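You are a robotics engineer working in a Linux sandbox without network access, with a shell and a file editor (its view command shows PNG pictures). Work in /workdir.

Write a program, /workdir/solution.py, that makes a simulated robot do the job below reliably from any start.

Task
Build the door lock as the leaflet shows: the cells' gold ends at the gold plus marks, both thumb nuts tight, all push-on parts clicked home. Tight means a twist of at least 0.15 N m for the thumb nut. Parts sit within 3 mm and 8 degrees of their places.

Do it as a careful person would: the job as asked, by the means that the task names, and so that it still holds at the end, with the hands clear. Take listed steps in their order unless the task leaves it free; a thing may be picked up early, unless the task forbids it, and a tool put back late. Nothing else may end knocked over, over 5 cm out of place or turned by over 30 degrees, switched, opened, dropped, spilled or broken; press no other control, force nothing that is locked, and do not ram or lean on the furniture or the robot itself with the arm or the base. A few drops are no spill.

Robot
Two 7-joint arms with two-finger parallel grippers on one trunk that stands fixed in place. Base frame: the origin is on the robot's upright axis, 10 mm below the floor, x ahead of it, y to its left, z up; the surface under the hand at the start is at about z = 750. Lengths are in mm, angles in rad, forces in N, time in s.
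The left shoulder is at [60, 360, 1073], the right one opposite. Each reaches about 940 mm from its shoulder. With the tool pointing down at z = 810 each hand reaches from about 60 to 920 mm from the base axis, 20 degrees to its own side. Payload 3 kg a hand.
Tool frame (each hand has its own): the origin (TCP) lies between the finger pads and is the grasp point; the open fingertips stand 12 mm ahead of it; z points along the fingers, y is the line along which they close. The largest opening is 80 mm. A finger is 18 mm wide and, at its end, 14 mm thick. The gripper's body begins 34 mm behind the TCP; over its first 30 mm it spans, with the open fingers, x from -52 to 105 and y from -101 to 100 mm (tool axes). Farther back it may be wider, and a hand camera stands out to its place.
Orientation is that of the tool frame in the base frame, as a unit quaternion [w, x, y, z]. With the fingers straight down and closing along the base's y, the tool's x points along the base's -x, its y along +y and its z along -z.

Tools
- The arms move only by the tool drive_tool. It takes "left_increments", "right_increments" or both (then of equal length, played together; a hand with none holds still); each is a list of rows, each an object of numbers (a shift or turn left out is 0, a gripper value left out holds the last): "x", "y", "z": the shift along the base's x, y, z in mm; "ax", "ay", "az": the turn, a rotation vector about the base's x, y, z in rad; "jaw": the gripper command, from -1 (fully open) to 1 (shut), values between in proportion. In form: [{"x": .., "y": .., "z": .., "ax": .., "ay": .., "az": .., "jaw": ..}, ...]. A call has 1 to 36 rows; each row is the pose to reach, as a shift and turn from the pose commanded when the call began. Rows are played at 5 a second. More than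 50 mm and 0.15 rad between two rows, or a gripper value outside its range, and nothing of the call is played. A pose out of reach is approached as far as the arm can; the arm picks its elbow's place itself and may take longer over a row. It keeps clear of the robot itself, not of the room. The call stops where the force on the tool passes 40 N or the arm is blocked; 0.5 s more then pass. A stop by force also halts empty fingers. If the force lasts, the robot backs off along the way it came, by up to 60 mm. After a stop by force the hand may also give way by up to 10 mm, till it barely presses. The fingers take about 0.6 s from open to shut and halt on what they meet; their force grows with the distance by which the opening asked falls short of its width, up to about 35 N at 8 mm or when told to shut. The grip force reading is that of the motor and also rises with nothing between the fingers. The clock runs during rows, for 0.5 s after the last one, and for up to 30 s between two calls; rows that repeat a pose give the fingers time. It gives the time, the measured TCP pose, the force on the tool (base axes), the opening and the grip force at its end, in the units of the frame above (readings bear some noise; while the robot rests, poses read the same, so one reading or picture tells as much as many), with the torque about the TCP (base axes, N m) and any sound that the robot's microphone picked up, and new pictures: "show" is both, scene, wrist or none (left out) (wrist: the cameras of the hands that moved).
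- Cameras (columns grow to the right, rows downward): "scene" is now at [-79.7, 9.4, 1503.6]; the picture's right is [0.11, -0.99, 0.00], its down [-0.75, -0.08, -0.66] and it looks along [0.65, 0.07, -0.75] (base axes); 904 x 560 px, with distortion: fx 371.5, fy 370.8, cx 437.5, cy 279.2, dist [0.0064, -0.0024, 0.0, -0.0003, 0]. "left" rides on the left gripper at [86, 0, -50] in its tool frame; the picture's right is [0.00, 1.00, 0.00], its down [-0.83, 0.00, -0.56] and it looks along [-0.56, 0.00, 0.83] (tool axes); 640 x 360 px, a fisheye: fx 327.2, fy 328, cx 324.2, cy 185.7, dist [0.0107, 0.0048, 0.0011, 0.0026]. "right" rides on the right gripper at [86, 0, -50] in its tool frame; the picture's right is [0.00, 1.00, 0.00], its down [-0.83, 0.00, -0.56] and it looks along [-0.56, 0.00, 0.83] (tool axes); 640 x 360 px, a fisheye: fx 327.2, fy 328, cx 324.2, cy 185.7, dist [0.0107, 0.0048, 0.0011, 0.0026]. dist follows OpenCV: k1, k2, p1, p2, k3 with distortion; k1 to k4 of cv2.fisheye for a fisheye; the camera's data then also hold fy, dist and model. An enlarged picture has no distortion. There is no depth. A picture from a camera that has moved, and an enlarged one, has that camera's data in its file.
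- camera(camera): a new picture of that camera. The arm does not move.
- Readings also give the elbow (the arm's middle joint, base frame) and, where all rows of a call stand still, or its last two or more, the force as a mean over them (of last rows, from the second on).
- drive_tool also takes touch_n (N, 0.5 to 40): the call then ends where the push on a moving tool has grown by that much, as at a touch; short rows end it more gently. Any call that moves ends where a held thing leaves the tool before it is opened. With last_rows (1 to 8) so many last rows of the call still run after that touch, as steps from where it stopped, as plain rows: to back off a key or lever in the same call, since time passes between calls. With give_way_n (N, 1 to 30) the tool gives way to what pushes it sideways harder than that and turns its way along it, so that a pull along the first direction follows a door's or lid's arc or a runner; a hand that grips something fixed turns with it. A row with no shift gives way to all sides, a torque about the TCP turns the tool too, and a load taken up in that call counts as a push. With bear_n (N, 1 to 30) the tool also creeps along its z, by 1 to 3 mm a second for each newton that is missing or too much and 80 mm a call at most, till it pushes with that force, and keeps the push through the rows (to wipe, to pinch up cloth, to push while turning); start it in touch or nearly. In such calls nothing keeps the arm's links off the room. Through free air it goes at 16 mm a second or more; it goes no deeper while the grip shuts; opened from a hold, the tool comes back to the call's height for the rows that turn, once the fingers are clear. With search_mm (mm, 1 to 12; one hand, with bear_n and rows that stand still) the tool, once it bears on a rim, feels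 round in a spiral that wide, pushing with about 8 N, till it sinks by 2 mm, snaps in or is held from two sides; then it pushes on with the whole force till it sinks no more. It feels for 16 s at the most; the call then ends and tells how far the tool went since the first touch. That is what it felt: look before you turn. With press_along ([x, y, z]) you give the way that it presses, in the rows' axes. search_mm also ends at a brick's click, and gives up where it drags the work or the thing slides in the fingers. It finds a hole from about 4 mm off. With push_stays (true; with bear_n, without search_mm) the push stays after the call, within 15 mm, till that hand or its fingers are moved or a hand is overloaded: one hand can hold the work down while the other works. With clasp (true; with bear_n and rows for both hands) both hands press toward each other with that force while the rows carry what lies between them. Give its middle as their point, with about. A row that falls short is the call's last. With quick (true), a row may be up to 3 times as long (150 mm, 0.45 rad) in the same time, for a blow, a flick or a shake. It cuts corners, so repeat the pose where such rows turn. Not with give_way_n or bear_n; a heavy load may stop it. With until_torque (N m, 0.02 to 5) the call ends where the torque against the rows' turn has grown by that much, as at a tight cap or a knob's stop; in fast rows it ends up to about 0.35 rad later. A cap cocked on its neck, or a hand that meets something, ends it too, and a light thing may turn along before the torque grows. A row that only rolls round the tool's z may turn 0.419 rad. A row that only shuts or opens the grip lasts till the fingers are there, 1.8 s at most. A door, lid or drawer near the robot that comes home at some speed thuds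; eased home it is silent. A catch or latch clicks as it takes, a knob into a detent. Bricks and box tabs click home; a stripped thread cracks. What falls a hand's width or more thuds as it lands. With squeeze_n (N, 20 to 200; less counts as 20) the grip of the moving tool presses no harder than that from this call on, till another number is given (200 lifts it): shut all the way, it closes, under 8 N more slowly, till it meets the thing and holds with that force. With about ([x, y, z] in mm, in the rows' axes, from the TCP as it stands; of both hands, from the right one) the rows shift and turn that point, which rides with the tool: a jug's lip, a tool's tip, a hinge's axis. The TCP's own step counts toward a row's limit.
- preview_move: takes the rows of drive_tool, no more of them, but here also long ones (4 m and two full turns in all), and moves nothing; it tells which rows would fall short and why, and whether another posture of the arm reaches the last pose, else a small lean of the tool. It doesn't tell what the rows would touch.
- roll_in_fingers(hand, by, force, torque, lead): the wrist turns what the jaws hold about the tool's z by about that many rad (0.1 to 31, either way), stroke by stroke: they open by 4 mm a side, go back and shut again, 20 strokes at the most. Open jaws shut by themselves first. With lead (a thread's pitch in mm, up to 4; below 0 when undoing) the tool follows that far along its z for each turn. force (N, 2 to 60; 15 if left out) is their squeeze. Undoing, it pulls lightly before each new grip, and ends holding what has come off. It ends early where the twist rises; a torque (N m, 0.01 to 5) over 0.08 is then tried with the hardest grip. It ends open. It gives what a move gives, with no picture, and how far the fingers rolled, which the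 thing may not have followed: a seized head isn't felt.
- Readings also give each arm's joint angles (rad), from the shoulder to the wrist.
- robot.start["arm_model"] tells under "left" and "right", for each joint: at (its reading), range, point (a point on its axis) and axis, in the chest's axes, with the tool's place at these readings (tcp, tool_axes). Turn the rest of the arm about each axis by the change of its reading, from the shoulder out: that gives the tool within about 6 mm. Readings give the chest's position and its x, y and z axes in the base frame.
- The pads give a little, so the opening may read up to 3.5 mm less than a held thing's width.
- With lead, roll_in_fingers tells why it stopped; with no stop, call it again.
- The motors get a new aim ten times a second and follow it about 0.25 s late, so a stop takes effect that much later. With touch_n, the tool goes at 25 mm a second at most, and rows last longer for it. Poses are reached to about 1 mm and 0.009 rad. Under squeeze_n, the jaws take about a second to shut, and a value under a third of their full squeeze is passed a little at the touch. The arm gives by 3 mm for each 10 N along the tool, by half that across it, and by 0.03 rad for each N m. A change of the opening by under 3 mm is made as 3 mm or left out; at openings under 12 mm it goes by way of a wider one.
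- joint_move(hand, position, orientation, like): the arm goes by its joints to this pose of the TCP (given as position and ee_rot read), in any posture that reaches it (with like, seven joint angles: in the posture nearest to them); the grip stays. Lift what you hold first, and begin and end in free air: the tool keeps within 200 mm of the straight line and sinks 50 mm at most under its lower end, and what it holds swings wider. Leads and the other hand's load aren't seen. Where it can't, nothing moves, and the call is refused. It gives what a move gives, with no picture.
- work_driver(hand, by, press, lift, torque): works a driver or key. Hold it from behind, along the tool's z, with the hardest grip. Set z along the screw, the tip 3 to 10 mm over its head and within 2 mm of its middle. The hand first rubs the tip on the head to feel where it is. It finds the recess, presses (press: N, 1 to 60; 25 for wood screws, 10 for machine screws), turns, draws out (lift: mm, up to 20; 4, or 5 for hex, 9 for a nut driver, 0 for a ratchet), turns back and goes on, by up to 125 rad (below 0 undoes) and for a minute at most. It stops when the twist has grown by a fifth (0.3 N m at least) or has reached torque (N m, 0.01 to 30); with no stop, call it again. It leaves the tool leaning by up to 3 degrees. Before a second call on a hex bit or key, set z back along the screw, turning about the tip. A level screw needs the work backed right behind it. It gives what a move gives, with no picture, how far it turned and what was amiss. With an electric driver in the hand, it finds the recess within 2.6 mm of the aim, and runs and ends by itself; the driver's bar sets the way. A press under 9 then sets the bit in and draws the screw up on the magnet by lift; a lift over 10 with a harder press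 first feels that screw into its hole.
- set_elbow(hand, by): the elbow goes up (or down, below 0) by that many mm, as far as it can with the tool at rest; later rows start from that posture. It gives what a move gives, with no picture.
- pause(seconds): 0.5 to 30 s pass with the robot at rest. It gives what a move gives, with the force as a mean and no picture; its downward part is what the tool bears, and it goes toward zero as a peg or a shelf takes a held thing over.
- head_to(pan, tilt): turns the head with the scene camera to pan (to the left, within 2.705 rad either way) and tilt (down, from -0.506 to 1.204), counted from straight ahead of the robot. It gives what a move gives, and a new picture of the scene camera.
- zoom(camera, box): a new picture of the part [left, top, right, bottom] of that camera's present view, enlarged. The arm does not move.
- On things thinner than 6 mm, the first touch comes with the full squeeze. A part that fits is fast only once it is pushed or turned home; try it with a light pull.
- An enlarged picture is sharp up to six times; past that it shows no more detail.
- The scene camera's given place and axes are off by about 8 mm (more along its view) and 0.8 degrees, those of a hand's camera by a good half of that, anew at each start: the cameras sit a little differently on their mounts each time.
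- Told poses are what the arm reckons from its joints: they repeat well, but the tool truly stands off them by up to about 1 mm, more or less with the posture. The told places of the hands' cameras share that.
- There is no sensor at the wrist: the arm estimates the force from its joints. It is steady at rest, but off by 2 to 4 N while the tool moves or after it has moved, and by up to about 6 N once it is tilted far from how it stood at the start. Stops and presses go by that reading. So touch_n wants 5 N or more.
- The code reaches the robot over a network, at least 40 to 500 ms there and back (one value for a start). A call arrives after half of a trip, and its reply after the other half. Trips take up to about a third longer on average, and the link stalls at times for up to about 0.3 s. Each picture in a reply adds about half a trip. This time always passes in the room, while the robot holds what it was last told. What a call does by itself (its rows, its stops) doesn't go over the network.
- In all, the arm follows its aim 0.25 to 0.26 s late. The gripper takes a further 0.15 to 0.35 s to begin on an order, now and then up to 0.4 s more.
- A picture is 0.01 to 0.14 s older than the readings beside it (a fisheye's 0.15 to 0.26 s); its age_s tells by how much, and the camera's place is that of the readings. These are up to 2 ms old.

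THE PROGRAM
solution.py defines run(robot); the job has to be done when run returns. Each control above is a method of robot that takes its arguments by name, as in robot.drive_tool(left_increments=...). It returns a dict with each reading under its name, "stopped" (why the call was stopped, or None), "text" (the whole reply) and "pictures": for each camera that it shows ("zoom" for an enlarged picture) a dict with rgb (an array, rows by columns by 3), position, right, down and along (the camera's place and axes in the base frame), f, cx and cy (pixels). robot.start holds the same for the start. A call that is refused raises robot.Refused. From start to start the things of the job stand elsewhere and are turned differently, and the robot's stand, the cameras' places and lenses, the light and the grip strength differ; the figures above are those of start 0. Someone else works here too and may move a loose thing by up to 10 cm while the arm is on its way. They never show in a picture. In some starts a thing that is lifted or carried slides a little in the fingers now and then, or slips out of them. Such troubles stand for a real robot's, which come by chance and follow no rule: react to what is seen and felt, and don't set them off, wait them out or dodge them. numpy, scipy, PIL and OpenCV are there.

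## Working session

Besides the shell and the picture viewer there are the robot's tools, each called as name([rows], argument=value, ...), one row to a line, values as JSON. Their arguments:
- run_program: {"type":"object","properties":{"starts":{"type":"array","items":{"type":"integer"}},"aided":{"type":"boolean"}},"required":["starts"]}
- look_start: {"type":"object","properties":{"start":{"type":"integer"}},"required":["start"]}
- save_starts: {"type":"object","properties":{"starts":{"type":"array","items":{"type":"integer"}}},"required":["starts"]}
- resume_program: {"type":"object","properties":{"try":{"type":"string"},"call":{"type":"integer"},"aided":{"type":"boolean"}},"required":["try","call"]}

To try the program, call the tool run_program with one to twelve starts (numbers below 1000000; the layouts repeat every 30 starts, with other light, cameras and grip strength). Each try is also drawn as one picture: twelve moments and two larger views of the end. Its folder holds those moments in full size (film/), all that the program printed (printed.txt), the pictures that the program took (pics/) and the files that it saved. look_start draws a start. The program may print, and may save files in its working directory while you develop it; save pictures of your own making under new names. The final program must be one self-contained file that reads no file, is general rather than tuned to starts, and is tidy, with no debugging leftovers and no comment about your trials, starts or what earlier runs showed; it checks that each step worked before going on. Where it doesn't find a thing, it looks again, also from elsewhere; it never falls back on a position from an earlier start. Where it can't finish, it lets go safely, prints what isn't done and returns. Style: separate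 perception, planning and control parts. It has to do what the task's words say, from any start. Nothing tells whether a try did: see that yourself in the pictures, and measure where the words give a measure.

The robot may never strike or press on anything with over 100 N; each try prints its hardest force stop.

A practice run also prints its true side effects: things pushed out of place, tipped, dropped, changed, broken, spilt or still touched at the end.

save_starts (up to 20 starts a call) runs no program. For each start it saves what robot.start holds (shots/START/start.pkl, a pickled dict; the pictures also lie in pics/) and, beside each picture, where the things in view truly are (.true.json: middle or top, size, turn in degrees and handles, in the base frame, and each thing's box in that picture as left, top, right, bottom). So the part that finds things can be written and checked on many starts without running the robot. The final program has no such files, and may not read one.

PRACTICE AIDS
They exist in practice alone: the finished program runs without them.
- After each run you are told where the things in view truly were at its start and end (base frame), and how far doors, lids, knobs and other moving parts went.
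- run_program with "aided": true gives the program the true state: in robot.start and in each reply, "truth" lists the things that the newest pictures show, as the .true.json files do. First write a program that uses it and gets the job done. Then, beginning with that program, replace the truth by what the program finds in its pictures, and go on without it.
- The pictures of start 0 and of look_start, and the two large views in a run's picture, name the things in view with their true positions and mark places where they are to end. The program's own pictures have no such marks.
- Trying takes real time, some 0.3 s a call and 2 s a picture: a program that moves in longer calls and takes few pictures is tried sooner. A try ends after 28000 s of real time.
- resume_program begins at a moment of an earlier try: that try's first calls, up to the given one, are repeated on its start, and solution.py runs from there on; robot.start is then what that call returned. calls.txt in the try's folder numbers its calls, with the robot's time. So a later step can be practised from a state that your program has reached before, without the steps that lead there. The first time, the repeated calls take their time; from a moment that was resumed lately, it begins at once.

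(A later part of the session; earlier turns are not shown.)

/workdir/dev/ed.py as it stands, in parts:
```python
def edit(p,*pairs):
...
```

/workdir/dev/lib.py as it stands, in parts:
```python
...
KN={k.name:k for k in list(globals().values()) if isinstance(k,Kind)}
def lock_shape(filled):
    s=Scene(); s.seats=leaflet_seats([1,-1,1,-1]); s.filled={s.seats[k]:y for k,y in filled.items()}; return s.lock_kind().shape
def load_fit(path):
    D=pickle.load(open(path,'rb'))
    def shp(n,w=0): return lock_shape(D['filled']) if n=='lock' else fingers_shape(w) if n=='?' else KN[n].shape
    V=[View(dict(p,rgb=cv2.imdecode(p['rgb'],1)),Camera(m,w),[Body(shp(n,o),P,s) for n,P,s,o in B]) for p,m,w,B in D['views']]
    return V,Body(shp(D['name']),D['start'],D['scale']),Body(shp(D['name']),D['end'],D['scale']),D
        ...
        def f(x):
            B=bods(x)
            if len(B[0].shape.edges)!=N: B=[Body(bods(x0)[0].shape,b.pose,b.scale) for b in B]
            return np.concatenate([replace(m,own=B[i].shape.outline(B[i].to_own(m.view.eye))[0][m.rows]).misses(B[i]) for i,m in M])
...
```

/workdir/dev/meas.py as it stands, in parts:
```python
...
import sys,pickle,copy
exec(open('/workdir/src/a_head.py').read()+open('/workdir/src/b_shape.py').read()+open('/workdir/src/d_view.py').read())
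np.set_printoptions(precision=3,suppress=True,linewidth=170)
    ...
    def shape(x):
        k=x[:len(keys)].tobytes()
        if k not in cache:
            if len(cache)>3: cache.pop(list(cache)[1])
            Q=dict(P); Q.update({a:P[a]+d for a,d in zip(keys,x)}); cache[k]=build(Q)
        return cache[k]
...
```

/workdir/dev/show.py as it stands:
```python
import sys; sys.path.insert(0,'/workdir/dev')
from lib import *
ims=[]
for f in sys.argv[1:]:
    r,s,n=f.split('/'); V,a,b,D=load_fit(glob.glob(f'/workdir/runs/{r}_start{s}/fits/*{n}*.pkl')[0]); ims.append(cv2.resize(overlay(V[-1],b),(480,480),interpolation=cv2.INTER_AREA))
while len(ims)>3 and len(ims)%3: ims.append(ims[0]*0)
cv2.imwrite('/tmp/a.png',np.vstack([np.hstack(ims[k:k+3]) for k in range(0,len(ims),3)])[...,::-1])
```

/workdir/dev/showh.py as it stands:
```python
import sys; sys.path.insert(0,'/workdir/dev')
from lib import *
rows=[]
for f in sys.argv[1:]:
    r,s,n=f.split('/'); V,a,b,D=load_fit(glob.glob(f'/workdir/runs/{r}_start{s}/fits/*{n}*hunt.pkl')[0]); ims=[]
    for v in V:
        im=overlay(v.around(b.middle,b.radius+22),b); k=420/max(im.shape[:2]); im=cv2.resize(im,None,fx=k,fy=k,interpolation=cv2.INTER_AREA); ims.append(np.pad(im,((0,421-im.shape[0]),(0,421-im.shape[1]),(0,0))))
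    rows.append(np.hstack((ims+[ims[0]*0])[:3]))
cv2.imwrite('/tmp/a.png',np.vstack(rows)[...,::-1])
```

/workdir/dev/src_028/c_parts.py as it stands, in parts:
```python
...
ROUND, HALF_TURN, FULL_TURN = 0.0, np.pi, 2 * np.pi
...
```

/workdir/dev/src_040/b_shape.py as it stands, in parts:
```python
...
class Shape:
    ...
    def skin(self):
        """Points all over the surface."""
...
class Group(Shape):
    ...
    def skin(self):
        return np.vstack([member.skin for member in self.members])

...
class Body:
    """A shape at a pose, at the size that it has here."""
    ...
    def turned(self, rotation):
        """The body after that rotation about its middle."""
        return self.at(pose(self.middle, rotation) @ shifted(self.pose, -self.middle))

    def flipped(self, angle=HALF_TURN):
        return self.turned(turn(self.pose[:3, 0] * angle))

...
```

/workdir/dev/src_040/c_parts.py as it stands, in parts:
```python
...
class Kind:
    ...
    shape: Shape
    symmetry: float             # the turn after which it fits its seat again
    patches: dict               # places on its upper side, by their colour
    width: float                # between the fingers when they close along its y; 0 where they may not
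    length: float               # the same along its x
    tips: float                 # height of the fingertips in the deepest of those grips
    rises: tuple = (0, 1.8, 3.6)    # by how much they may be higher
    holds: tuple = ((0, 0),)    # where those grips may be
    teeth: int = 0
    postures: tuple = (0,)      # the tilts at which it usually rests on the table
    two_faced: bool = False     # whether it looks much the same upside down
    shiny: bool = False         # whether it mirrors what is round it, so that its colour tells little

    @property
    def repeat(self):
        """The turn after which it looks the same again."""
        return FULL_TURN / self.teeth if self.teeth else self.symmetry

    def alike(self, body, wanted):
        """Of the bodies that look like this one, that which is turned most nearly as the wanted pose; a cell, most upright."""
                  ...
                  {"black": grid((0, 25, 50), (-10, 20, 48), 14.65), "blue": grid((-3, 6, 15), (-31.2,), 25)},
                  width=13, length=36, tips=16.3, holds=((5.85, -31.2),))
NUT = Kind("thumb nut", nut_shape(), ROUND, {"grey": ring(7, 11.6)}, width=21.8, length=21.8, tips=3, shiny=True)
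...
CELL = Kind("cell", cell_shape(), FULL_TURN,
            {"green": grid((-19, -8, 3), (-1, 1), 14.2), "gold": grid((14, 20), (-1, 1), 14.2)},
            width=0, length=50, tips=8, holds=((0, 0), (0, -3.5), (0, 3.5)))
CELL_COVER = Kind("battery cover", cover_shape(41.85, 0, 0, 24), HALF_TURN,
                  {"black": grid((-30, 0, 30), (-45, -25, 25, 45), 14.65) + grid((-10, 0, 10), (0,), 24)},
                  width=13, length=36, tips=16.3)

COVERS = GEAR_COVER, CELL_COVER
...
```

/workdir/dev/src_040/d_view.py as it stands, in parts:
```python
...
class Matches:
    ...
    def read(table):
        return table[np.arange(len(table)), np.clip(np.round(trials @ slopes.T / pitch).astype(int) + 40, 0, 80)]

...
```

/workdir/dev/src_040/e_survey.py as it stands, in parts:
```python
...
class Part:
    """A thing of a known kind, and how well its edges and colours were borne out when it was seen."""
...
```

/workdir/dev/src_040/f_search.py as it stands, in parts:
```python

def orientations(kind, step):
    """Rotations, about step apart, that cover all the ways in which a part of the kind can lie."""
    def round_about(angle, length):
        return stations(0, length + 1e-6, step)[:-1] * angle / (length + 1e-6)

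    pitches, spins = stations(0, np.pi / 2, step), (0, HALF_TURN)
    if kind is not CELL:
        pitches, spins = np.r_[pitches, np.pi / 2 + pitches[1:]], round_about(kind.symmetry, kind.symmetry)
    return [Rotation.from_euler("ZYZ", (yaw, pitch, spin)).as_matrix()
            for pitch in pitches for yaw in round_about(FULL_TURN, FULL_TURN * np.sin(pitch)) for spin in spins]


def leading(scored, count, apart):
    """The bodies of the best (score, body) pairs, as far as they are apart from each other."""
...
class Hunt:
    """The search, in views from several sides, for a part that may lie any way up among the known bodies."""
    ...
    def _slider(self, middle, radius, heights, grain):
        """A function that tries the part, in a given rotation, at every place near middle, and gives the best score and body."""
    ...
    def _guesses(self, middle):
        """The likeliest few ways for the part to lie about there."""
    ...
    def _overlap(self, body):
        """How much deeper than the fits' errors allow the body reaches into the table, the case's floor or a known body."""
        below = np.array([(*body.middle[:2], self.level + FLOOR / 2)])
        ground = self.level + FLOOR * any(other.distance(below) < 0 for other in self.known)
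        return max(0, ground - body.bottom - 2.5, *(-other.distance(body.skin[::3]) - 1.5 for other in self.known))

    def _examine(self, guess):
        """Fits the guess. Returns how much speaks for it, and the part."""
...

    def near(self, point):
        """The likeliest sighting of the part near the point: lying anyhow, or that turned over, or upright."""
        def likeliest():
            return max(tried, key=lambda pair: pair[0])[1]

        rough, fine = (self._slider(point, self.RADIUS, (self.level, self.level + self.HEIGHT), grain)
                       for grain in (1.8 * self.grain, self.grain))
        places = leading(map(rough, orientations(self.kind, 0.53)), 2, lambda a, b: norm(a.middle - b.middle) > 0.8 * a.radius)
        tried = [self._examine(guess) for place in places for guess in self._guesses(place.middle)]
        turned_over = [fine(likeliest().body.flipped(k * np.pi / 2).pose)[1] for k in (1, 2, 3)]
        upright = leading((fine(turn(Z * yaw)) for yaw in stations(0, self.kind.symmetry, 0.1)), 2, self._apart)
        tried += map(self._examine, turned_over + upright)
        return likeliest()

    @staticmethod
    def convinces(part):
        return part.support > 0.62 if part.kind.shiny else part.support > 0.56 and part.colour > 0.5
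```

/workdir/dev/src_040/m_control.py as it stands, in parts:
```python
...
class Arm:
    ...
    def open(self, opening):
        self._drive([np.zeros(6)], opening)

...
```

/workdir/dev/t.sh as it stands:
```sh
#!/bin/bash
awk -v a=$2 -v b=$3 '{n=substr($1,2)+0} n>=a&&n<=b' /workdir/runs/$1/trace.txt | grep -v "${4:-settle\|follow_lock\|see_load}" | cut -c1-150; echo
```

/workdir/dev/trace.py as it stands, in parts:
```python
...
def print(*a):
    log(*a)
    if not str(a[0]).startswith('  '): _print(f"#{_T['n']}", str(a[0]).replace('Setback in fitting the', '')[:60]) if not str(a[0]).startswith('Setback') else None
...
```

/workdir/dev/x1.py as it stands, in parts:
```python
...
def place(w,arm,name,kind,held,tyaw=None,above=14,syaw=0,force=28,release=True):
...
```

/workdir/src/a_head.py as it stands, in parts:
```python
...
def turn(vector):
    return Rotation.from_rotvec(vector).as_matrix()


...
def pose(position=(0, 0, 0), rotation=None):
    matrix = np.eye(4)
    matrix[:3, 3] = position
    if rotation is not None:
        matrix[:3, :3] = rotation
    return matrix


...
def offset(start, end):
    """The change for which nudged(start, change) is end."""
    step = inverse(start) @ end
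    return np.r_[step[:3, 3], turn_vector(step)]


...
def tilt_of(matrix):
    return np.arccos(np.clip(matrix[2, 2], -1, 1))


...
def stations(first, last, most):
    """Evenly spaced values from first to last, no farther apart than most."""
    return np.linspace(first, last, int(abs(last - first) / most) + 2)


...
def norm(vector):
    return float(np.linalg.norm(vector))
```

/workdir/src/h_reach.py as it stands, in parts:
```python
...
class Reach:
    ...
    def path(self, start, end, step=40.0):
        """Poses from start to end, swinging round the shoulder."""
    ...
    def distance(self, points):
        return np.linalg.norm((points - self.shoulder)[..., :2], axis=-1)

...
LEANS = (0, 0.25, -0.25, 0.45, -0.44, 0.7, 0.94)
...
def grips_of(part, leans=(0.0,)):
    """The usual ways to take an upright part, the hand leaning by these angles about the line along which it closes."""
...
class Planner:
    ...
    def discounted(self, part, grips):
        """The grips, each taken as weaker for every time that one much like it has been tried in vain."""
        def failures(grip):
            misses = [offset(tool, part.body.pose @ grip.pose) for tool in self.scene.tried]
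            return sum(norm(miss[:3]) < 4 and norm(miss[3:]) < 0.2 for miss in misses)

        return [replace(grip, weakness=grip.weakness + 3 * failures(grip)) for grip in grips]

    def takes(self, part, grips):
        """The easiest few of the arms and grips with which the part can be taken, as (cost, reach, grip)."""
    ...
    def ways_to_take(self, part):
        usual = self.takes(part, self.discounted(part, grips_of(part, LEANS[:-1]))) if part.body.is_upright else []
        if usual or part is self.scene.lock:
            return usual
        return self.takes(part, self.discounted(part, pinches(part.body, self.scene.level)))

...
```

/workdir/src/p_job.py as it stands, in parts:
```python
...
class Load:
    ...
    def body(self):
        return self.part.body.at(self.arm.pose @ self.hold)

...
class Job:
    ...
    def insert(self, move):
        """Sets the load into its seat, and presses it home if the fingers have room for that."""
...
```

View /tmp/a.png

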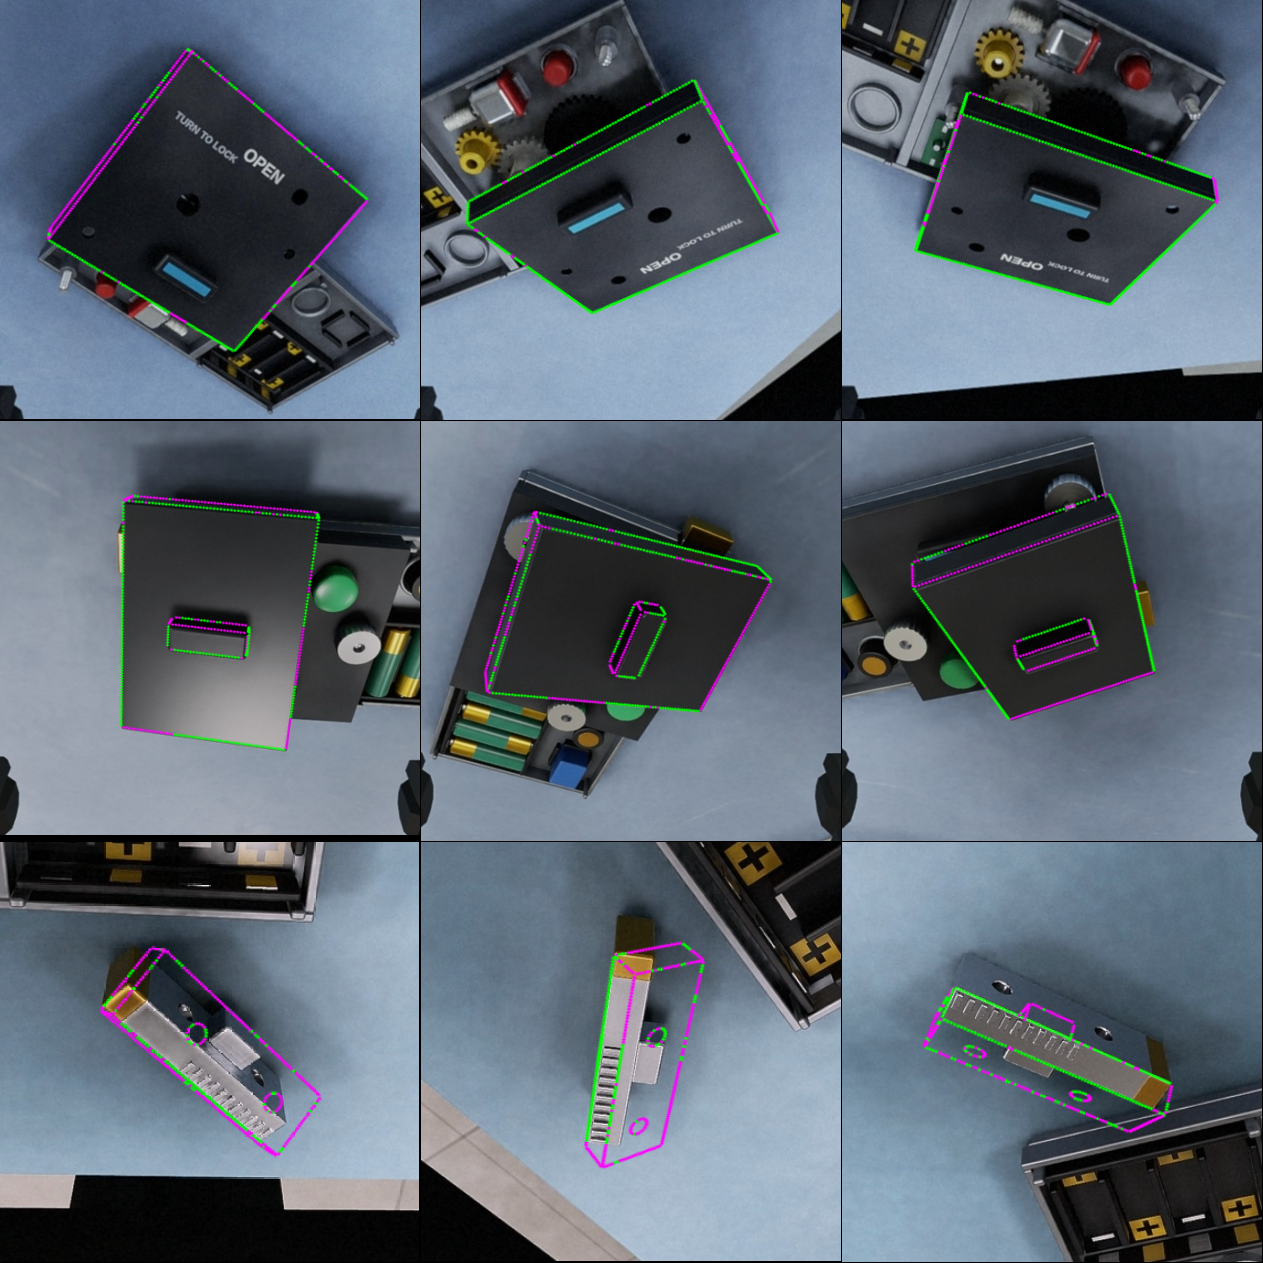

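```bash
cd /workdir && cat dev/t_hunt.py | head -30; ls dev/hunts | head -30; grep -h " hunt " runs/040_start{42,43,45,47,48,50,55,56,58,59}/trace.txt | grep -v cover | awk '{n++; if ($(NF-2)>0.56 && $NF>0.5) ok++} END {print n, ok}'; grep "Setback" runs/040_start{42,43,45,47,48,50,55,56,58,59}/trace.txt | grep -v "dev drop\|cover" | cut -c10-150
```

```text
exec(open('/workdir/dev/lib.py').read())
def load_hunt(f):
    V,a,b,D=load_fit(f); K=[Body(lock_shape(D['filled']) if n=='lock' else KN[n].shape,P,D['scale']) for n,P in D['known']]
    K=[k for k in K if norm(k.middle-D['point'])<k.radius+a.radius+100]
    return Hunt(V,Part(KN[D['name']],a),K,D['level']),D
if __name__=='__main__' and len(sys.argv)>1:
  for f in sys.argv[1:]:
    H,D=load_hunt(glob.glob(f'/workdir/runs/{f[:3]}_start{f[4:].split("/")[0]}/fits/*{f.split("/")[-1]}_hunt.pkl')[0]); t=time.process_time(); r=H.near(D['point'])
    print(f,H.kind.name,(r.body.middle-Z*H.level).round(),f'tilt {tilt_of(r.body.pose):.2f} q {r.support:.2f} col {r.colour:.2f} {time.process_time()-t:.0f}s',flush=True)
030_start13_0053_hunt.pkl
030_start13_0078_hunt.pkl
030_start13_0085_hunt.pkl
030_start13_0131_hunt.pkl
030_start14_0121_hunt.pkl
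030_start14_0291_hunt.pkl
030_start14_0300_hunt.pkl
030_start14_0309_hunt.pkl
030_start14_0368_hunt.pkl
030_start14_0454_hunt.pkl
030_start14_0469_hunt.pkl
030_start14_0478_hunt.pkl
030_start14_0487_hunt.pkl
030_start15_0135_hunt.pkl
030_start15_0142_hunt.pkl
030_start15_0149_hunt.pkl
030_start15_0156_hunt.pkl
030_start15_0163_hunt.pkl
030_start15_0173_hunt.pkl
030_start15_0183_hunt.pkl
030_start15_0193_hunt.pkl
030_start15_0200_hunt.pkl
030_start16_0151_hunt.pkl
030_start16_0158_hunt.pkl
030_start16_0507_hunt.pkl
030_start16_0710_hunt.pkl
030_start16_0717_hunt.pkl
030_start16_0724_hunt.pkl
030_start16_0731_hunt.pkl
030_start16_0738_hunt.pkl
123 78
start42/trace.txt:#98 225s Setback in fitting the deadbolt: the deadbolt is not where it was
start42/trace.txt:#383 884s Setback in fitting the sensor: the sensor does not go into its seat
start42/trace.txt:#938 1851s Setback in fitting the cell: the right arm was stopped: stopped in row 20 (right hand): the held thing left the 
start42/trace.txt:#1014 2010s Setback in fitting the cell: the right arm was stopped: stopped in row 18 (right hand): the held thing left the
start45/trace.txt:#838 1962s Setback in fitting the relay: the relay did not go home
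start45/trace.txt:#864 2014s Setback in fitting the relay: the relay did not go home
start47/trace.txt:#860 1505s Setback in fitting the cell: the fingers did not close on the cell as they should
start48/trace.txt:#84 192s Setback in fitting the circuit board: the left arm was stopped: stopped in row 14 (left hand): the held thing left
start48/trace.txt:#142 328s Setback in fitting the deadbolt: the fingers did not close on the deadbolt as they should
start48/trace.txt:#187 405s Setback in fitting the yellow gear: the left arm was stopped: stopped in row 8 (left hand): the held thing left t
start48/trace.txt:#826 1638s Setback in fitting the relay: the relay did not go home
start48/trace.txt:#853 1680s Setback in fitting the relay: the relay did not go home
start50/trace.txt:#147 282s Setback in fitting the white gear: the left arm was stopped: stopped in row 6 (left hand): the held thing left th
start50/trace.txt:#569 1317s Setback in fitting the thumb nut: no thumb nut is in sight
start50/trace.txt:#691 1749s Setback in fitting the thumb nut: no thumb nut is in sight
start58/trace.txt:#972 2129s Setback in fitting the cell: the fingers did not close on the cell as they should
start59/trace.txt:#850 1841s Setback in fitting the cell: the fingers did not close on the cell as they should
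```

```bash
cd /workdir && cat >> dev/lib.py <<'E'
def load_hunt(f):
    r,s,n=f.split('/'); V,a,b,D=load_fit(glob.glob(f'/workdir/runs/{r}_start{s}/fits/*{n}*hunt.pkl')[0])
    K=[Body(lock_shape(D['filled']) if n=='lock' else KN[n].shape,p,D['scale']) for n,p in D['known']]
    return Hunt(V,Part(KN[D['name']],a),K,D['level']),D['point'],b
E
OMP_NUM_THREADS=1 python - <<'E'
import sys; sys.path.insert(0,'/workdir/dev')
from lib import *
H,p,b=load_hunt('040/46/0181')
fine=H._slider(p,50,(H.level,H.level+48),H.grain); rough=H._slider(p,50,(H.level,H.level+48),1.8*H.grain); ff=H._slider(p,50,(H.level,H.level+48),H.grain/2)
for R in [b.pose[:3,:3]]+[turn(Z*np.radians(y))@turn(X*r) for y in (-137,43,-47,133) for r in (-np.pi/2,np.pi/2)]:
    s,g=fine(R); e,q=H._examine(g); print(round(rough(R)[0],2),round(s,2),round(ff(R)[0],2),g.middle,round(e,2),round(q.support,2),round(q.colour,2),round(tilt_of(q.body.pose),2))
print(b.pose[:3,0],H.grain)
t=time.time(); S=[fine(turn(Z*y)@turn(X*r)) for y in np.arange(63)*.1 for r in (-np.pi/2,np.pi/2)]; print(time.time()-t)
for s,g in sorted(S,key=lambda a:-a[0])[:4]:
    e,q=H._examine(g); print(round(s,2),g.middle,g.pose[:3,0],round(e,2),round(q.support,2),round(q.colour,2),round(tilt_of(q.body.pose),2))
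E
```

```text
1.7 1.89 2.0 [318.588 -15.521 750.256] 0.39 0.45 0.78 2.52
1.63 1.92 2.25 [316.263 -15.521 746.827] 0.71 0.73 0.68 1.54
1.6 1.74 1.91 [311.612  -8.544 743.399] 0.62 0.66 0.67 1.6
1.54 1.77 1.88 [320.914  -8.544 757.113] 0.52 0.62 0.57 1.6
1.61 1.84 2.08 [318.588 -15.521 743.399] 0.52 0.63 0.55 1.54
1.47 1.43 1.33 [276.728 -36.451 743.399] -0.14 0.07 0.66 1.53
1.5 1.45 1.33 [279.053 -52.73  743.399] -0.06 0.01 0.8 1.57
1.49 1.45 1.34 [276.728 -45.753 743.399] -0.1 0.0 0.75 1.55
1.49 1.47 1.36 [279.053 -38.777 743.399] -0.32 -0.12 0.62 1.56
[-0.727 -0.686 -0.   ] 2.9152844405552734
0.5499563217163086
1.94 [316.263 -15.521 746.827] [-0.726 -0.688  0.   ] 0.71 0.73 0.68 1.54
1.86 [318.588 -15.521 743.399] [0.697 0.717 0.   ] 0.52 0.63 0.55 1.54
1.84 [318.588 -15.521 743.399] [-0.654 -0.757  0.   ] 0.71 0.73 0.68 1.54
1.76 [313.937 -10.87  753.684] [-0.654 -0.757  0.   ] 0.62 0.66 0.67 1.6
```

```bash
cd /workdir && awk '/LET GO thumb/{f=1} f' runs/040_start50/trace.txt | grep "hunt\|move\|survey\|LET" | cut -c1-110 | head -32; for a in "47 840 875" "58 950 990" "59 830 865" "48 125 160" "42 80 120"; do set -- $a; dev/t.sh 040_start$1 $2 $3 "settle\|follow_lock\|see_load\|==\|survey\|dev drop"; done
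```

```text
#429 866s    LET GO thumb nut [581.  42. 799.]
#443 878s   survey 11 of 11 lock 1.4 []
#450 904s   hunt thumb nut [567.  68.] 9s at [570.  68.   4.] tilt 3.09 sup 0.73 col 0.80
#450 904s   move thumb nut left [570.  68. 747.] -> [443.  55. 749.] lean 0.44 cost 43.0 weak 38.5 w 23 tilt 3
#475 969s   hunt thumb nut [440.  60.] 12s at [440.  58.  13.] tilt 1.44 sup 0.52 col 0.81
#485 1005s   hunt thumb nut [549.   6.] 13s at [591. -46.  15.] tilt 1.18 sup 0.38 col 0.86
#495 1040s   hunt thumb nut [560. -51.] 13s at [594. -51.  19.] tilt 2.22 sup 0.39 col 0.98
#505 1076s   hunt thumb nut [621.  20.] 14s at [585. -34.  36.] tilt 0.78 sup 0.39 col 0.90
#515 1113s   hunt thumb nut [632. -38.] 12s at [591. -51.  11.] tilt 0.57 sup 0.52 col 0.93
#525 1148s   hunt thumb nut [693.  34.] 13s at [728.  -4.  58.] tilt 0.75 sup 0.27 col 0.99
#534 1183s   hunt thumb nut [704. -24.] 12s at [717. -67.  44.] tilt 1.68 sup 0.17 col 0.91
#541 1211s   hunt thumb nut [ 726. -129.] 12s at [ 702. -164.   11.] tilt 1.91 sup 0.44 col 0.94
#548 1237s   hunt thumb nut [ 728. -163.] 13s at [ 691. -207.   38.] tilt 1.17 sup 0.48 col 0.68
#555 1264s   hunt thumb nut [ 729. -195.] 12s at [ 690. -215.   38.] tilt 1.17 sup 0.49 col 0.79
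#562 1291s   hunt thumb nut [ 732. -229.] 12s at [ 691. -223.   38.] tilt 1.19 sup 0.50 col 0.70
#569 1317s   hunt thumb nut [ 686. -315.] 13s at [ 685. -325.   10.] tilt 1.36 sup 0.46 col 0.85
#580 1338s   survey 10 of 11 lock 1.4 []
#587 1364s   hunt thumb nut [440.  60.] 12s at [440.  60.  11.] tilt 1.45 sup 0.52 col 0.76
#597 1400s   hunt thumb nut [550.   6.] 13s at [598. -45.  13.] tilt 2.41 sup 0.30 col 0.98
#607 1439s   hunt thumb nut [561. -51.] 13s at [510. -16.  14.] tilt 1.95 sup 0.40 col 0.96
#617 1474s   hunt thumb nut [622.  20.] 12s at [674. -14.  57.] tilt 2.38 sup 0.39 col 0.86
#627 1510s   hunt thumb nut [633. -37.] 12s at [590. -51.   5.] tilt 0.11 sup 0.43 col 0.88
#637 1546s   hunt thumb nut [693.  34.] 12s at [739.  -5.  47.] tilt 0.06 sup 0.25 col 0.91
#646 1580s   hunt thumb nut [704. -24.] 12s at [718. -66.  44.] tilt 1.76 sup 0.23 col 0.86
#653 1607s   hunt thumb nut [ 726. -129.] 12s at [ 691. -146.   32.] tilt 1.07 sup 0.28 col 0.91
#660 1633s   hunt thumb nut [ 728. -163.] 12s at [ 694. -154.   20.] tilt 1.17 sup 0.38 col 0.91
#667 1660s   hunt thumb nut [ 729. -195.] 11s at [ 697. -160.   12.] tilt 1.17 sup 0.44 col 0.94
#674 1685s   hunt thumb nut [ 732. -228.] 11s at [ 694. -181.   25.] tilt 1.19 sup 0.36 col 1.00
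#681 1711s   hunt thumb nut [ 685. -314.] 12s at [ 677. -315.   10.] tilt 1.15 sup 0.48 col 0.77
#691 1749s   hunt thumb nut [ 296. -503.] 13s at [ 242. -465.   10.] tilt 1.57 sup 0.38 col 1.00
#703 1774s   survey 10 of 11 lock 1.4 []
#710 1799s   hunt thumb nut [440.  60.] 13s at [441.  58.  11.] tilt 1.55 sup 0.72 col 0.77
#851 1474s   hunt cell [549. -95.] 12s at [ 554. -143.    5.] tilt 0.01 sup 0.73 col 1.00
#851 1474s   move cell right [ 554. -142.  738.] -> [ 640. -179.  739.] lean 0.45 cost 9.1 weak 3.5 w 48 tilt 0.0 0.0
#854 1496s      spot cell [-1.4 -0.3 -1.3] -5 sup 0.97 col 1.0
#857 1501s      take cell [0.2 0.2 1. ] [0 0 2] sup 0.89
#860 1505s Setback in fitting the cell: the fingers did not close on the cell as they should

#953 2054s   hunt cell [ 629. -120.] 17s at [ 568. -112.   55.] tilt 0.94 sup 0.09 col 0.50
#960 2087s   hunt cell [523.  -6.] 12s at [561. -23.  24.] tilt 0.08 sup 0.64 col 0.97
#960 2087s   move cell left [561. -23. 765.] -> [620.  79. 749.] lean 0.44 cost 4.3 weak 0.0 w 52 tilt 0.0 0.0
#966 2120s      spot cell [-0.1  3.  -1.5] -122 sup 0.76 col 0.92
#969 2125s      take cell [ 0.5 -1.4  0.8] [0 0 0] sup 0.69
#972 2129s Setback in fitting the cell: the fingers did not close on the cell as they should
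#990 2180s   hunt cell [562. -23.] 16s at [554. -29.  30.] tilt 0.03 sup 0.48 col 0.74

#840 1802s   hunt cell [ 480. -201.] 12s at [ 458. -168.   34.] tilt 0.00 sup 0.72 col 0.95
#840 1802s   move cell left [ 458. -168.  769.] -> seat lean 0.0 cost 6.9 weak 3.2 w 47 tilt 0.0 0.0
#845 1831s      spot cell [-0.  -0.3 -0.4] 0 sup 0.96 col 1.0
#848 1836s      take cell [-0.  -0.1 -0.2] [0 0 0] sup 0.95
#850 1841s Setback in fitting the cell: the fingers did not close on the cell as they should

#127 300s        over [ 0.7 -0.2  9.7]
#128 304s        lower 12.7 True [ 0.5 -0.   0.1] [-0.8 -0.9  1.3]
#128 304s      sunk circuit board True [ 0.5 -0.   0.1]
#132 307s      inspect circuit board [ 0.4 -0.3 -0.1] [ 2 -4  2] sup 0.74
#132 307s   move deadbolt right [ 590. -109.  743.] -> seat lean 0.0 cost 3.0 weak 0.0 w 10 tilt 0.0 0.0
#137 320s      spot deadbolt [ 0.7  0.4 -0.2] 5 sup 0.92 col 1.0
#140 325s      take deadbolt [ 0.  -0.  -0.1] [ 0 -1  0] sup 0.51
#142 328s Setback in fitting the deadbolt: the fingers did not close on the deadbolt as they should
#153 335s   move deadbolt right [517. -54. 743.] -> seat lean 0.0 cost 3.0 weak 0.0 w 10 tilt 0.0 0.0
#156 353s      spot deadbolt [ 0.6  0.2 -0.3] 1 sup 0.96 col 1.0
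#159 357s      take deadbolt [ 0. -0.  0.] [ 0 -1 -1] sup 0.97

#80 193s      spot circuit board [-0.5 -1.1 -1.2] 11 sup 0.82 col 1.0
#83 197s      take circuit board [-0.1  0.  -0.2] [0 1 2] sup 0.82
#85 198s      took True width -1.8 25.0
#90 207s        over [0.2 0.3 9.6]
#91 210s        lower 12.6 True [0.6 0.1 1.9] [ 0.2 -0.9  0. ]
#91 210s      sunk circuit board True [0.6 0.1 1.9]
#95 213s      inspect circuit board [-0.1  0.3 -0. ] [-3 -4  3] sup 0.75
#95 213s   move deadbolt right [ 528. -124.  743.] -> seat lean 0.0 cost 3.7 weak 0.0 w 10 tilt 0.0 0.0
#98 225s      spot deadbolt [-4.6 -2.8 -0.4] 3120 sup 0.34 col 1.0
#98 225s Setback in fitting the deadbolt: the deadbolt is not where it was
#115 255s   hunt deadbolt [505. -67.] 35s at [505. -67.   9.] tilt 0.02 sup 0.79 col 0.98
#115 255s   move deadbolt right [503. -62. 743.] -> seat lean 0.0 cost 3.8 weak 0.0 w 10 tilt 0.0 0.0
#118 294s      spot deadbolt [-0.7  0.2 -0.2] 2 sup 0.98 col 1.0
```

```bash
cd /workdir && sed -n '856,861p' runs/040_start47/calls.txt | cut -c1-200; dev/t.sh 040_start47 861 900 "settle\|follow_lock\|see_load\|==\|survey\|dev drop" | head -8; dev/t.sh 040_start59 851 890 "settle\|follow_lock\|see_load\|==\|survey\|dev drop" | head -6;  dev/t.sh 040_start58 991 1040 "settle\|follow_lock\|see_load\|==\|survey\|dev drop" | head -8; export OMP_NUM_THREADS=1; python dev/show.py 040/47/0857_take 040/58/0969_take 040/59/0848_take; cp /tmp/a.png /tmp/b.png; python dev/showh.py 040/50/0475; python -c "
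import cv2,numpy as np
a,b=cv2.imread('/tmp/a.png'),cv2.imread('/tmp/b.png'); cv2.imwrite('/tmp/a.png',np.vstack([cv2.resize(b,(1263,421)),a]))"
```

```text
856 1500.6 s drive_tool
857 1500.7 s zoom
858 1501.7 s drive_tool
859 1503.3 s drive_tool
860 1505.0 s drive_tool
861 1509.8 s drive_tool
#877 1537s   hunt cell [ 524. -132.] 13s at [ 524. -132.    6.] tilt 0.01 sup 0.76 col 1.00
#877 1537s   move cell right [ 524. -132.  738.] -> [ 520. -199.  739.] lean 0.0 cost 4.6 weak 2.7 w 14 tilt 0.0 0.0
#879 1558s      spot cell [-0.8 -0.  -0. ] 4 sup 0.89 col 0.67
#882 1562s      take cell [-0.3 -0.2  0.6] [ 0  0 -3] sup 0.87
#884 1564s      took True width -1.4 37.2
#887 1572s        lower 23.0 True [  0.2   0.2 -21.5] [ 0.3  0.3 -0.9]
#890 1575s   move cell right [ 521. -200.  739.] -> seat lean 0.0 cost 4.0 weak 0.0 w 48 tilt 0.0 0.0
#892 1579s      spot cell [ 0.4  1.1 -1.1] -3 sup 0.97 col 1.0
#868 1884s   hunt cell [ 458. -168.] 13s at [ 465. -168.   34.] tilt 0.00 sup 0.74 col 0.97
#868 1884s   move cell left [ 465. -168.  769.] -> seat lean 0.0 cost 5.6 weak 0.0 w 47 tilt 0.0 0.0
#870 1904s      spot cell [ 0.  -0.2 -0.2] 3 sup 0.96 col 1.0
#873 1909s      take cell [ 0.1 -0.4 -0.6] [0 0 0] sup 0.96
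#875 1912s      took True width -0.7 27.9
#879 1920s        over [-0.5  0.1 12.9]
#997 2213s   hunt cell [589. -38.] 15s at [536. -21.  17.] tilt 0.02 sup 0.31 col 0.81
#1004 2246s   hunt cell [524.  -7.] 13s at [559. -33.  22.] tilt 0.04 sup 0.61 col 0.93
#1004 2246s   move cell left [558. -33. 764.] -> seat lean 0.0 cost 4.7 weak 0.0 w 52 tilt 0.0 0.0
#1011 2277s      spot cell [-0.4  0.9 -0.8] -8 sup 0.93 col 1.0
#1014 2282s      take cell [ 0.   0.4 -0.1] [0 0 2] sup 0.82
#1016 2284s      took True width -0.7 42.2
#1020 2292s        over [ 0.6  0.1 14.2]
#1021 2296s        lower 17.2 True [ 1.2 -0.2  5.2] [1.  0.5 1.1]
```

View /tmp/a.png

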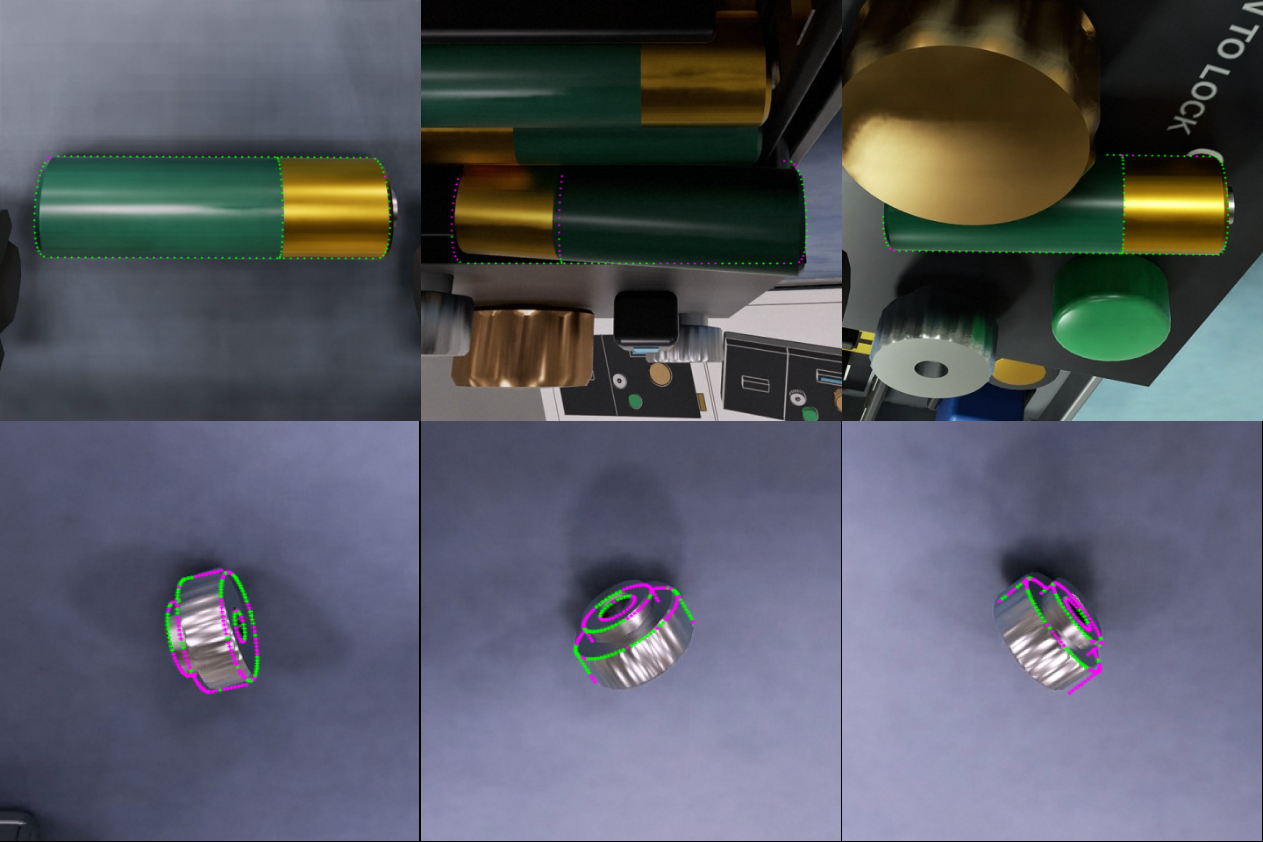

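```bash
cd /workdir && dev/t.sh 040_start57 143 300 "settle\|follow_lock\|see_load\|==\|survey\|dev drop"; export OMP_NUM_THREADS=1; python dev/showh.py 040/57/0143;  cp /tmp/a.png /tmp/b.png; python dev/show.py 040/57/0145_spot; python -c "
import cv2,numpy as np
a,b=cv2.imread('/tmp/a.png'),cv2.imread('/tmp/b.png'); cv2.imwrite('/tmp/a.png',np.hstack([b,cv2.resize(a,(421,421))]))"; grep -h "move" runs/040*/trace.txt | awk '$(NF-1)>1.75' | cut -c1-140 | sed 's/\[[^]]*\]//g'
```

```text
#143 392s   hunt circuit board [601. 280.] 41s at [600. 281.   7.] tilt 2.22 sup 0.72 col 0.98
#143 392s   move circuit board left [604. 278. 758.] -> [565. 280. 757.] lean 0.44 cost 28.2 weak 24.3 w 50 tilt 2.22 0.84
#145 426s      spot circuit board [-0.3  0.4  0.1] -2 sup 0.58 col 0.33
#145 426s Setback in fitting the circuit board: the circuit board is not where it was
#162 456s   hunt circuit board [600. 281.] 42s at [600. 281.   7.] tilt 2.22 sup 0.71 col 0.98
#162 456s   move circuit board left [604. 278. 758.] -> [565. 580. 757.] lean 0.44 cost 28.2 weak 24.3 w 50 tilt 2.22 0.84
#164 490s      spot circuit board [ 0.2  0.1 -0.1] -1 sup 0.59 col 0.22
#164 490s Setback in fitting the circuit board: the circuit board is not where it was
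#182 522s   hunt circuit board [600. 281.] 40s at [600. 281.   7.] tilt 2.22 sup 0.71 col 0.99
#182 522s   move circuit board left [604. 279. 758.] -> [444. 338. 757.] lean 0.44 cost 28.5 weak 24.3 w 50 tilt 2.22 0.84
#184 556s      spot circuit board [-0.1  0.1  0.9] -3 sup 0.6 col 0.28
#184 556s Setback in fitting the circuit board: the circuit board is not where it was
#201 586s   hunt circuit board [600. 281.] 39s at [600. 281.   7.] tilt 2.22 sup 0.71 col 0.98
#201 586s   move circuit board left [604. 278. 758.] -> [604. 402. 757.] lean 0.44 cost 28.4 weak 24.4 w 50 tilt 2.22 0.84
#203 620s      spot circuit board [0.5 0.1 1.4] -4 sup 0.58 col 0.11
#203 620s Setback in fitting the circuit board: the circuit board is not where it was
#204 624s Not done: circuit board, deadbolt, yellow gear, white gear, black gear, sensor, motor, gear cover, thumb nut, thumb nut, button, knob, relay
#204 624s end real 1868

#220 508s   move white gear right  ->  lean 0.44 cost 29.7 weak 25.4 w 31 tilt 2.08 0.7
#319 726s   move sensor right  ->  lean 0.44 cost 37.2 weak 31.8 w 12 tilt 3.14 1.76
#336 773s   move sensor right  ->  lean 0.44 cost 25.9 weak 19.8 w 12 tilt 1.76 0.38
#882 2057s   move relay right  ->  lean 0.44 cost 41.8 weak 36.4 w 25 tilt 3.13 1.76
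#423 784s   move thumb nut left  ->  lean 0.44 cost 41.5 weak 37.0 w 21 tilt 3.09 1.71
#871 1713s   move relay left  ->  lean 0.44 cost 41.4 weak 35.7 w 23 tilt 3.1 1.73
#450 904s   move thumb nut left  ->  lean 0.44 cost 43.0 weak 38.5 w 23 tilt 3.09 1.71
#203 424s   move sensor left  ->  lean 0.44 cost 36.7 weak 31.3 w 11 tilt 3.14 1.76
#217 454s   move sensor left  ->  lean 0.44 cost 28.2 weak 22.4 w 11 tilt 1.76 0.38
#279 600s   move sensor left  ->  lean 0.25 cost 13.0 weak 8.6 w 11 tilt 2.12 2.12
#61 119s   move circuit board left  ->  lean 0.12 cost 6.0 weak 3.5 w 28 tilt 2.89 2.89
#80 183s   move circuit board left  ->  lean 0.44 cost 40.0 weak 35.6 w 50 tilt 3.11 1.73
#102 257s   move circuit board left  ->  lean 0.94 cost 39.9 weak 35.7 w 50 tilt 3.13 1.77
#122 324s   move circuit board left  ->  lean 0.44 cost 40.3 weak 35.9 w 50 tilt 3.14 1.76
#143 392s   move circuit board left  ->  lean 0.44 cost 28.2 weak 24.3 w 50 tilt 2.22 0.84
#162 456s   move circuit board left  ->  lean 0.44 cost 28.2 weak 24.3 w 50 tilt 2.22 0.84
#182 522s   move circuit board left  ->  lean 0.44 cost 28.5 weak 24.3 w 50 tilt 2.22 0.84
#201 586s   move circuit board left  ->  lean 0.44 cost 28.4 weak 24.4 w 50 tilt 2.22 0.84
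#207 482s   move sensor right  ->  lean 0.44 cost 36.9 weak 31.5 w 11 tilt 3.14 1.76
```

View /tmp/a.png

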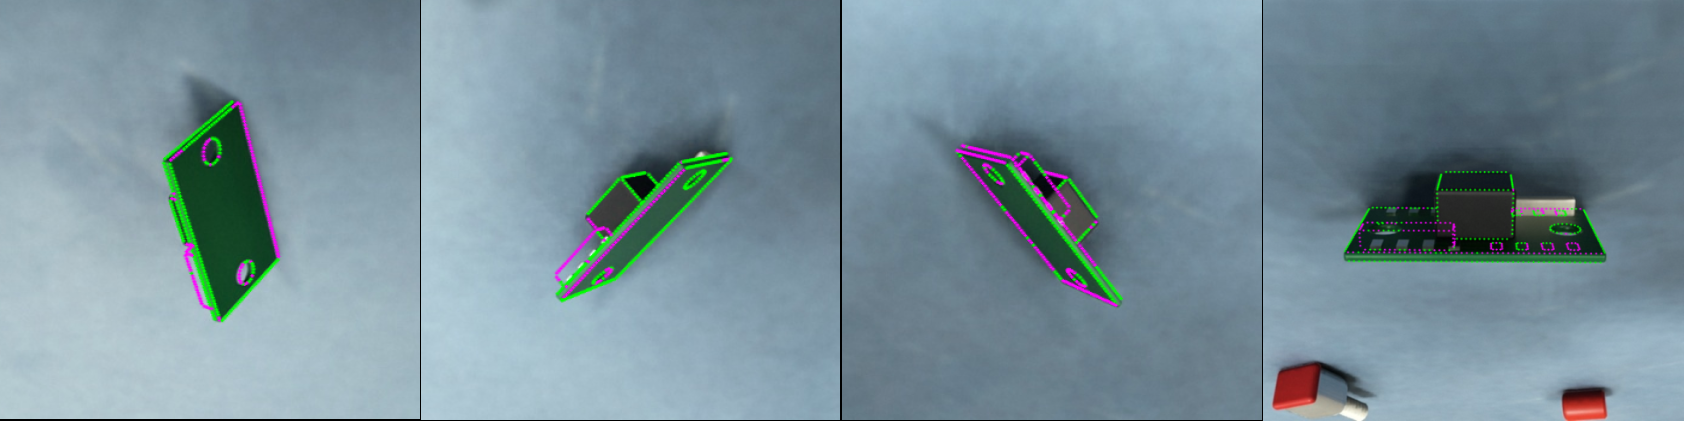

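```bash
cd /workdir && python - <<'E'
import sys; sys.path.insert(0,'dev')
from ed import edit
edit('src/f_search.py',
('''    pitches, spins = stations(0, np.pi / 2, step), (0, HALF_TURN)''','''    return [Rotation.from_euler'''),
'''    pitches = stations(0, np.pi / 2, step)
    spins = (0, HALF_TURN) if kind is CELL else round_about(kind.symmetry, kind.symmetry)
    if kind not in (CELL, *COVERS):
        pitches = np.r_[pitches, np.pi / 2 + pitches[1:]]
''',
'''        return max(0, ground - body.bottom - 2.5, *(-other.distance(body.skin[::3]) - 1.5 for other in self.known))
''','''        solid = body.skin[body.shape.skin[:, 2] > self.kind.hollow - 1][::3]
        return max(0, ground - body.bottom - 2.5, *(-other.distance(solid) - 1.5 for other in self.known))
''',
('''    def near(self, point):''','''    @staticmethod'''),'''    def near(self, point):
        """The likeliest sighting of the part near the point: lying anyhow, or on one of its sides, or one of those turned round."""
        def likeliest():
            return max(tried, key=lambda pair: pair[0])[1]

        def examine(scored, count):
            scored = [(score, body) for score, body in scored if self.kind not in COVERS or tilt_of(body.pose) < 1.5]
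            return map(self._examine, leading(scored, count, self._apart))

        rough, fine = (self._slider(point, self.RADIUS, (self.level, self.level + self.HEIGHT), grain)
                       for grain in (1.8 * self.grain, self.grain))
        places = leading(map(rough, orientations(self.kind, 0.53)), 2, lambda a, b: norm(a.middle - b.middle) > 0.8 * a.radius)
        tried = [self._examine(guess) for place in places for guess in self._guesses(place.middle)]
        tried += examine([fine(turn(Z * yaw)) for yaw in stations(0, self.kind.symmetry, 0.1)], 2)
        tried += examine([fine(turn(Z * yaw) @ side) for yaw in stations(0, FULL_TURN, 0.1) for side in QUARTER_TURNS[:6]], 3)
        tried += examine([fine(likeliest().body.pose[:3, :3] @ turned) for turned in QUARTER_TURNS], 5)
        return likeliest()

''')
edit('src/f_search.py','''def orientations(kind, step):''','''QUARTER_TURNS = [turn(axis * count * np.pi / 2) for axis in (X, Y, Z) for count in (1, 2, 3)]


def orientations(kind, step):''')
edit('src/c_parts.py',"    teeth: int = 0\n","    teeth: int = 0\n    hollow: float = 0           # how far up it is open from below\n",
"tips=16.3, holds=((5.85, -31.2),))","tips=16.3, holds=((5.85, -31.2),), hollow=13)","length=36, tips=16.3)","length=36, tips=16.3, hollow=13)",
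"width=0, length=50, tips=8, holds","width=0, length=50, tips=8, rises=(0, 1.8), holds")
edit('src/h_reach.py',('''        usual = self.takes(part, self.discounted(part, grips_of''','''        return self.takes(part, self.discounted(part, pinches'''),
'''        if part.body.is_upright and part.kind.width:
            usual = self.takes(part, self.discounted(part, grips_of(part, LEANS[:-1])))
            if usual or part is self.scene.lock:
                return usual
''')
edit('src/b_shape.py',"    def flipped(self, angle=HALF_TURN):\n        return self.turned(turn(self.pose[:3, 0] * angle))","    def flipped(self):\n        return self.turned(turn(self.pose[:3, 0] * HALF_TURN))")
E
cat > dev/t_hunt.py <<'E'
"""t_hunt.py RUN part parts [all]: re-runs the saved hunts and prints old and new outcome"""
exec(open('/workdir/dev/lib.py').read())
import re
L=[(f.split('_start')[1].split('/')[0],l) for f in sorted(glob.glob(f'/workdir/runs/{sys.argv[1]}_start*/trace.txt')) for l in open(f) if '  hunt ' in l]
seen=set(); K=[]
for s,l in L:
    m=re.search(r'#(\d+) .*hunt (.*?) \[(.*?)\] .* at \[(.*)\] tilt (.*) sup (.*) col (.*)',l); key=(s,m[2],*(np.array(m[3].split(),float)/25).round(),float(m[6])>.5 and m[5])
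    if key not in seen and float(m[6])>float(sys.argv[4]): K.append((s,m)); seen.add(key)
for s,m in K[int(sys.argv[2])::int(sys.argv[3])]:
    H,p,b=load_hunt(f'{sys.argv[1]}/{s}/{int(m[1]):04d}'); H.known=[k for k in H.known if norm(k.middle-p)<k.radius+b.radius+100]; t=time.process_time(); r=H.near(p)
    d=offset(H.kind.alike(r.body,b.pose).pose,H.kind.alike(b,b.pose).pose); old=Hunt.convinces(Part(H.kind,b,float(m[6]),float(m[7]))); new=Hunt.convinces(r)
    tag='same' if old==new and (not old or norm(d[3:])<.15) else 'DIFF'
    print(tag,f'{s}/{m[1]}',H.kind.name,f'old {old} t{m[5]} {m[6]} {m[7]} | new {new} t{tilt_of(r.body.pose):.2f} {r.support:.2f} {r.colour:.2f} moved {norm(r.body.middle-b.middle):.0f} {norm(d[3:]):.2f} {time.process_time()-t:.0f}s',flush=True)
E
export OMP_NUM_THREADS=1; (python dev/t_hunt.py 040 0 2 0.4 > /tmp/h0.txt 2>&1 &) ; python dev/t_hunt.py 040 1 2 0.4 > /tmp/h1.txt 2>&1; sleep 20; wc -l /tmp/h?.txt; grep -hv ^same /tmp/h?.txt
```

```text
Still running in the background as job /tmp/bash_jobs.1000/33a72ceebe28 (pid 11074).
```

```bash
wc -l /tmp/h?.txt; grep -hv ^same /tmp/h?.txt
```

```text
  48 /tmp/h0.txt
  51 /tmp/h1.txt
  99 total
DIFF 42/1187 battery cover old False t0.30 0.49 0.87 | new True t0.30 0.76 0.87 moved 0 0.00 26s
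DIFF 42/1201 battery cover old False t0.29 0.48 0.95 | new True t0.29 0.76 0.95 moved 0 0.00 26s
DIFF 42/1215 battery cover old False t0.29 0.50 0.87 | new True t0.29 0.76 0.87 moved 0 0.00 26s
DIFF 42/1262 battery cover old False t0.29 0.50 0.83 | new True t0.29 0.77 0.83 moved 0 0.00 25s
DIFF 43/394 gear cover old False t2.84 0.65 0.50 | new True t0.30 0.61 0.58 moved 10 3.14 36s
DIFF 45/1210 battery cover old False t0.35 0.55 0.90 | new True t0.35 0.58 0.90 moved 0 0.00 25s
DIFF 46/181 deadbolt old False t2.55 0.42 0.78 | new True t1.54 0.73 0.68 moved 7 2.19 36s
DIFF 46/279 deadbolt old False t2.16 0.44 0.88 | new True t1.55 0.66 0.64 moved 8 2.58 34s
DIFF 47/1018 cell old False t0.00 0.53 0.63 | new True t0.01 0.69 0.89 moved 2 0.01 16s
DIFF 42/1194 battery cover old False t0.29 0.49 0.75 | new True t0.29 0.77 0.75 moved 0 0.00 25s
DIFF 42/1208 battery cover old False t0.29 0.49 0.89 | new True t0.29 0.77 0.89 moved 0 0.00 26s
DIFF 42/1222 battery cover old True t2.84 0.57 0.70 | new True t0.30 0.76 0.68 moved 10 3.14 25s
DIFF 43/361 gear cover old False t2.85 0.67 0.41 | new True t0.30 0.62 0.50 moved 10 3.14 34s
DIFF 43/375 gear cover old True t2.84 0.67 0.53 | new True t0.30 0.61 0.59 moved 10 3.14 35s
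DIFF 43/436 gear cover old True t2.85 0.70 0.97 | new True t0.29 0.64 0.98 moved 10 3.14 36s
DIFF 45/1217 battery cover old False t0.35 0.55 0.78 | new True t0.35 0.59 0.78 moved 0 0.00 25s
DIFF 46/263 deadbolt old False t2.37 0.41 0.81 | new True t1.56 0.77 0.72 moved 63 2.77 35s
```

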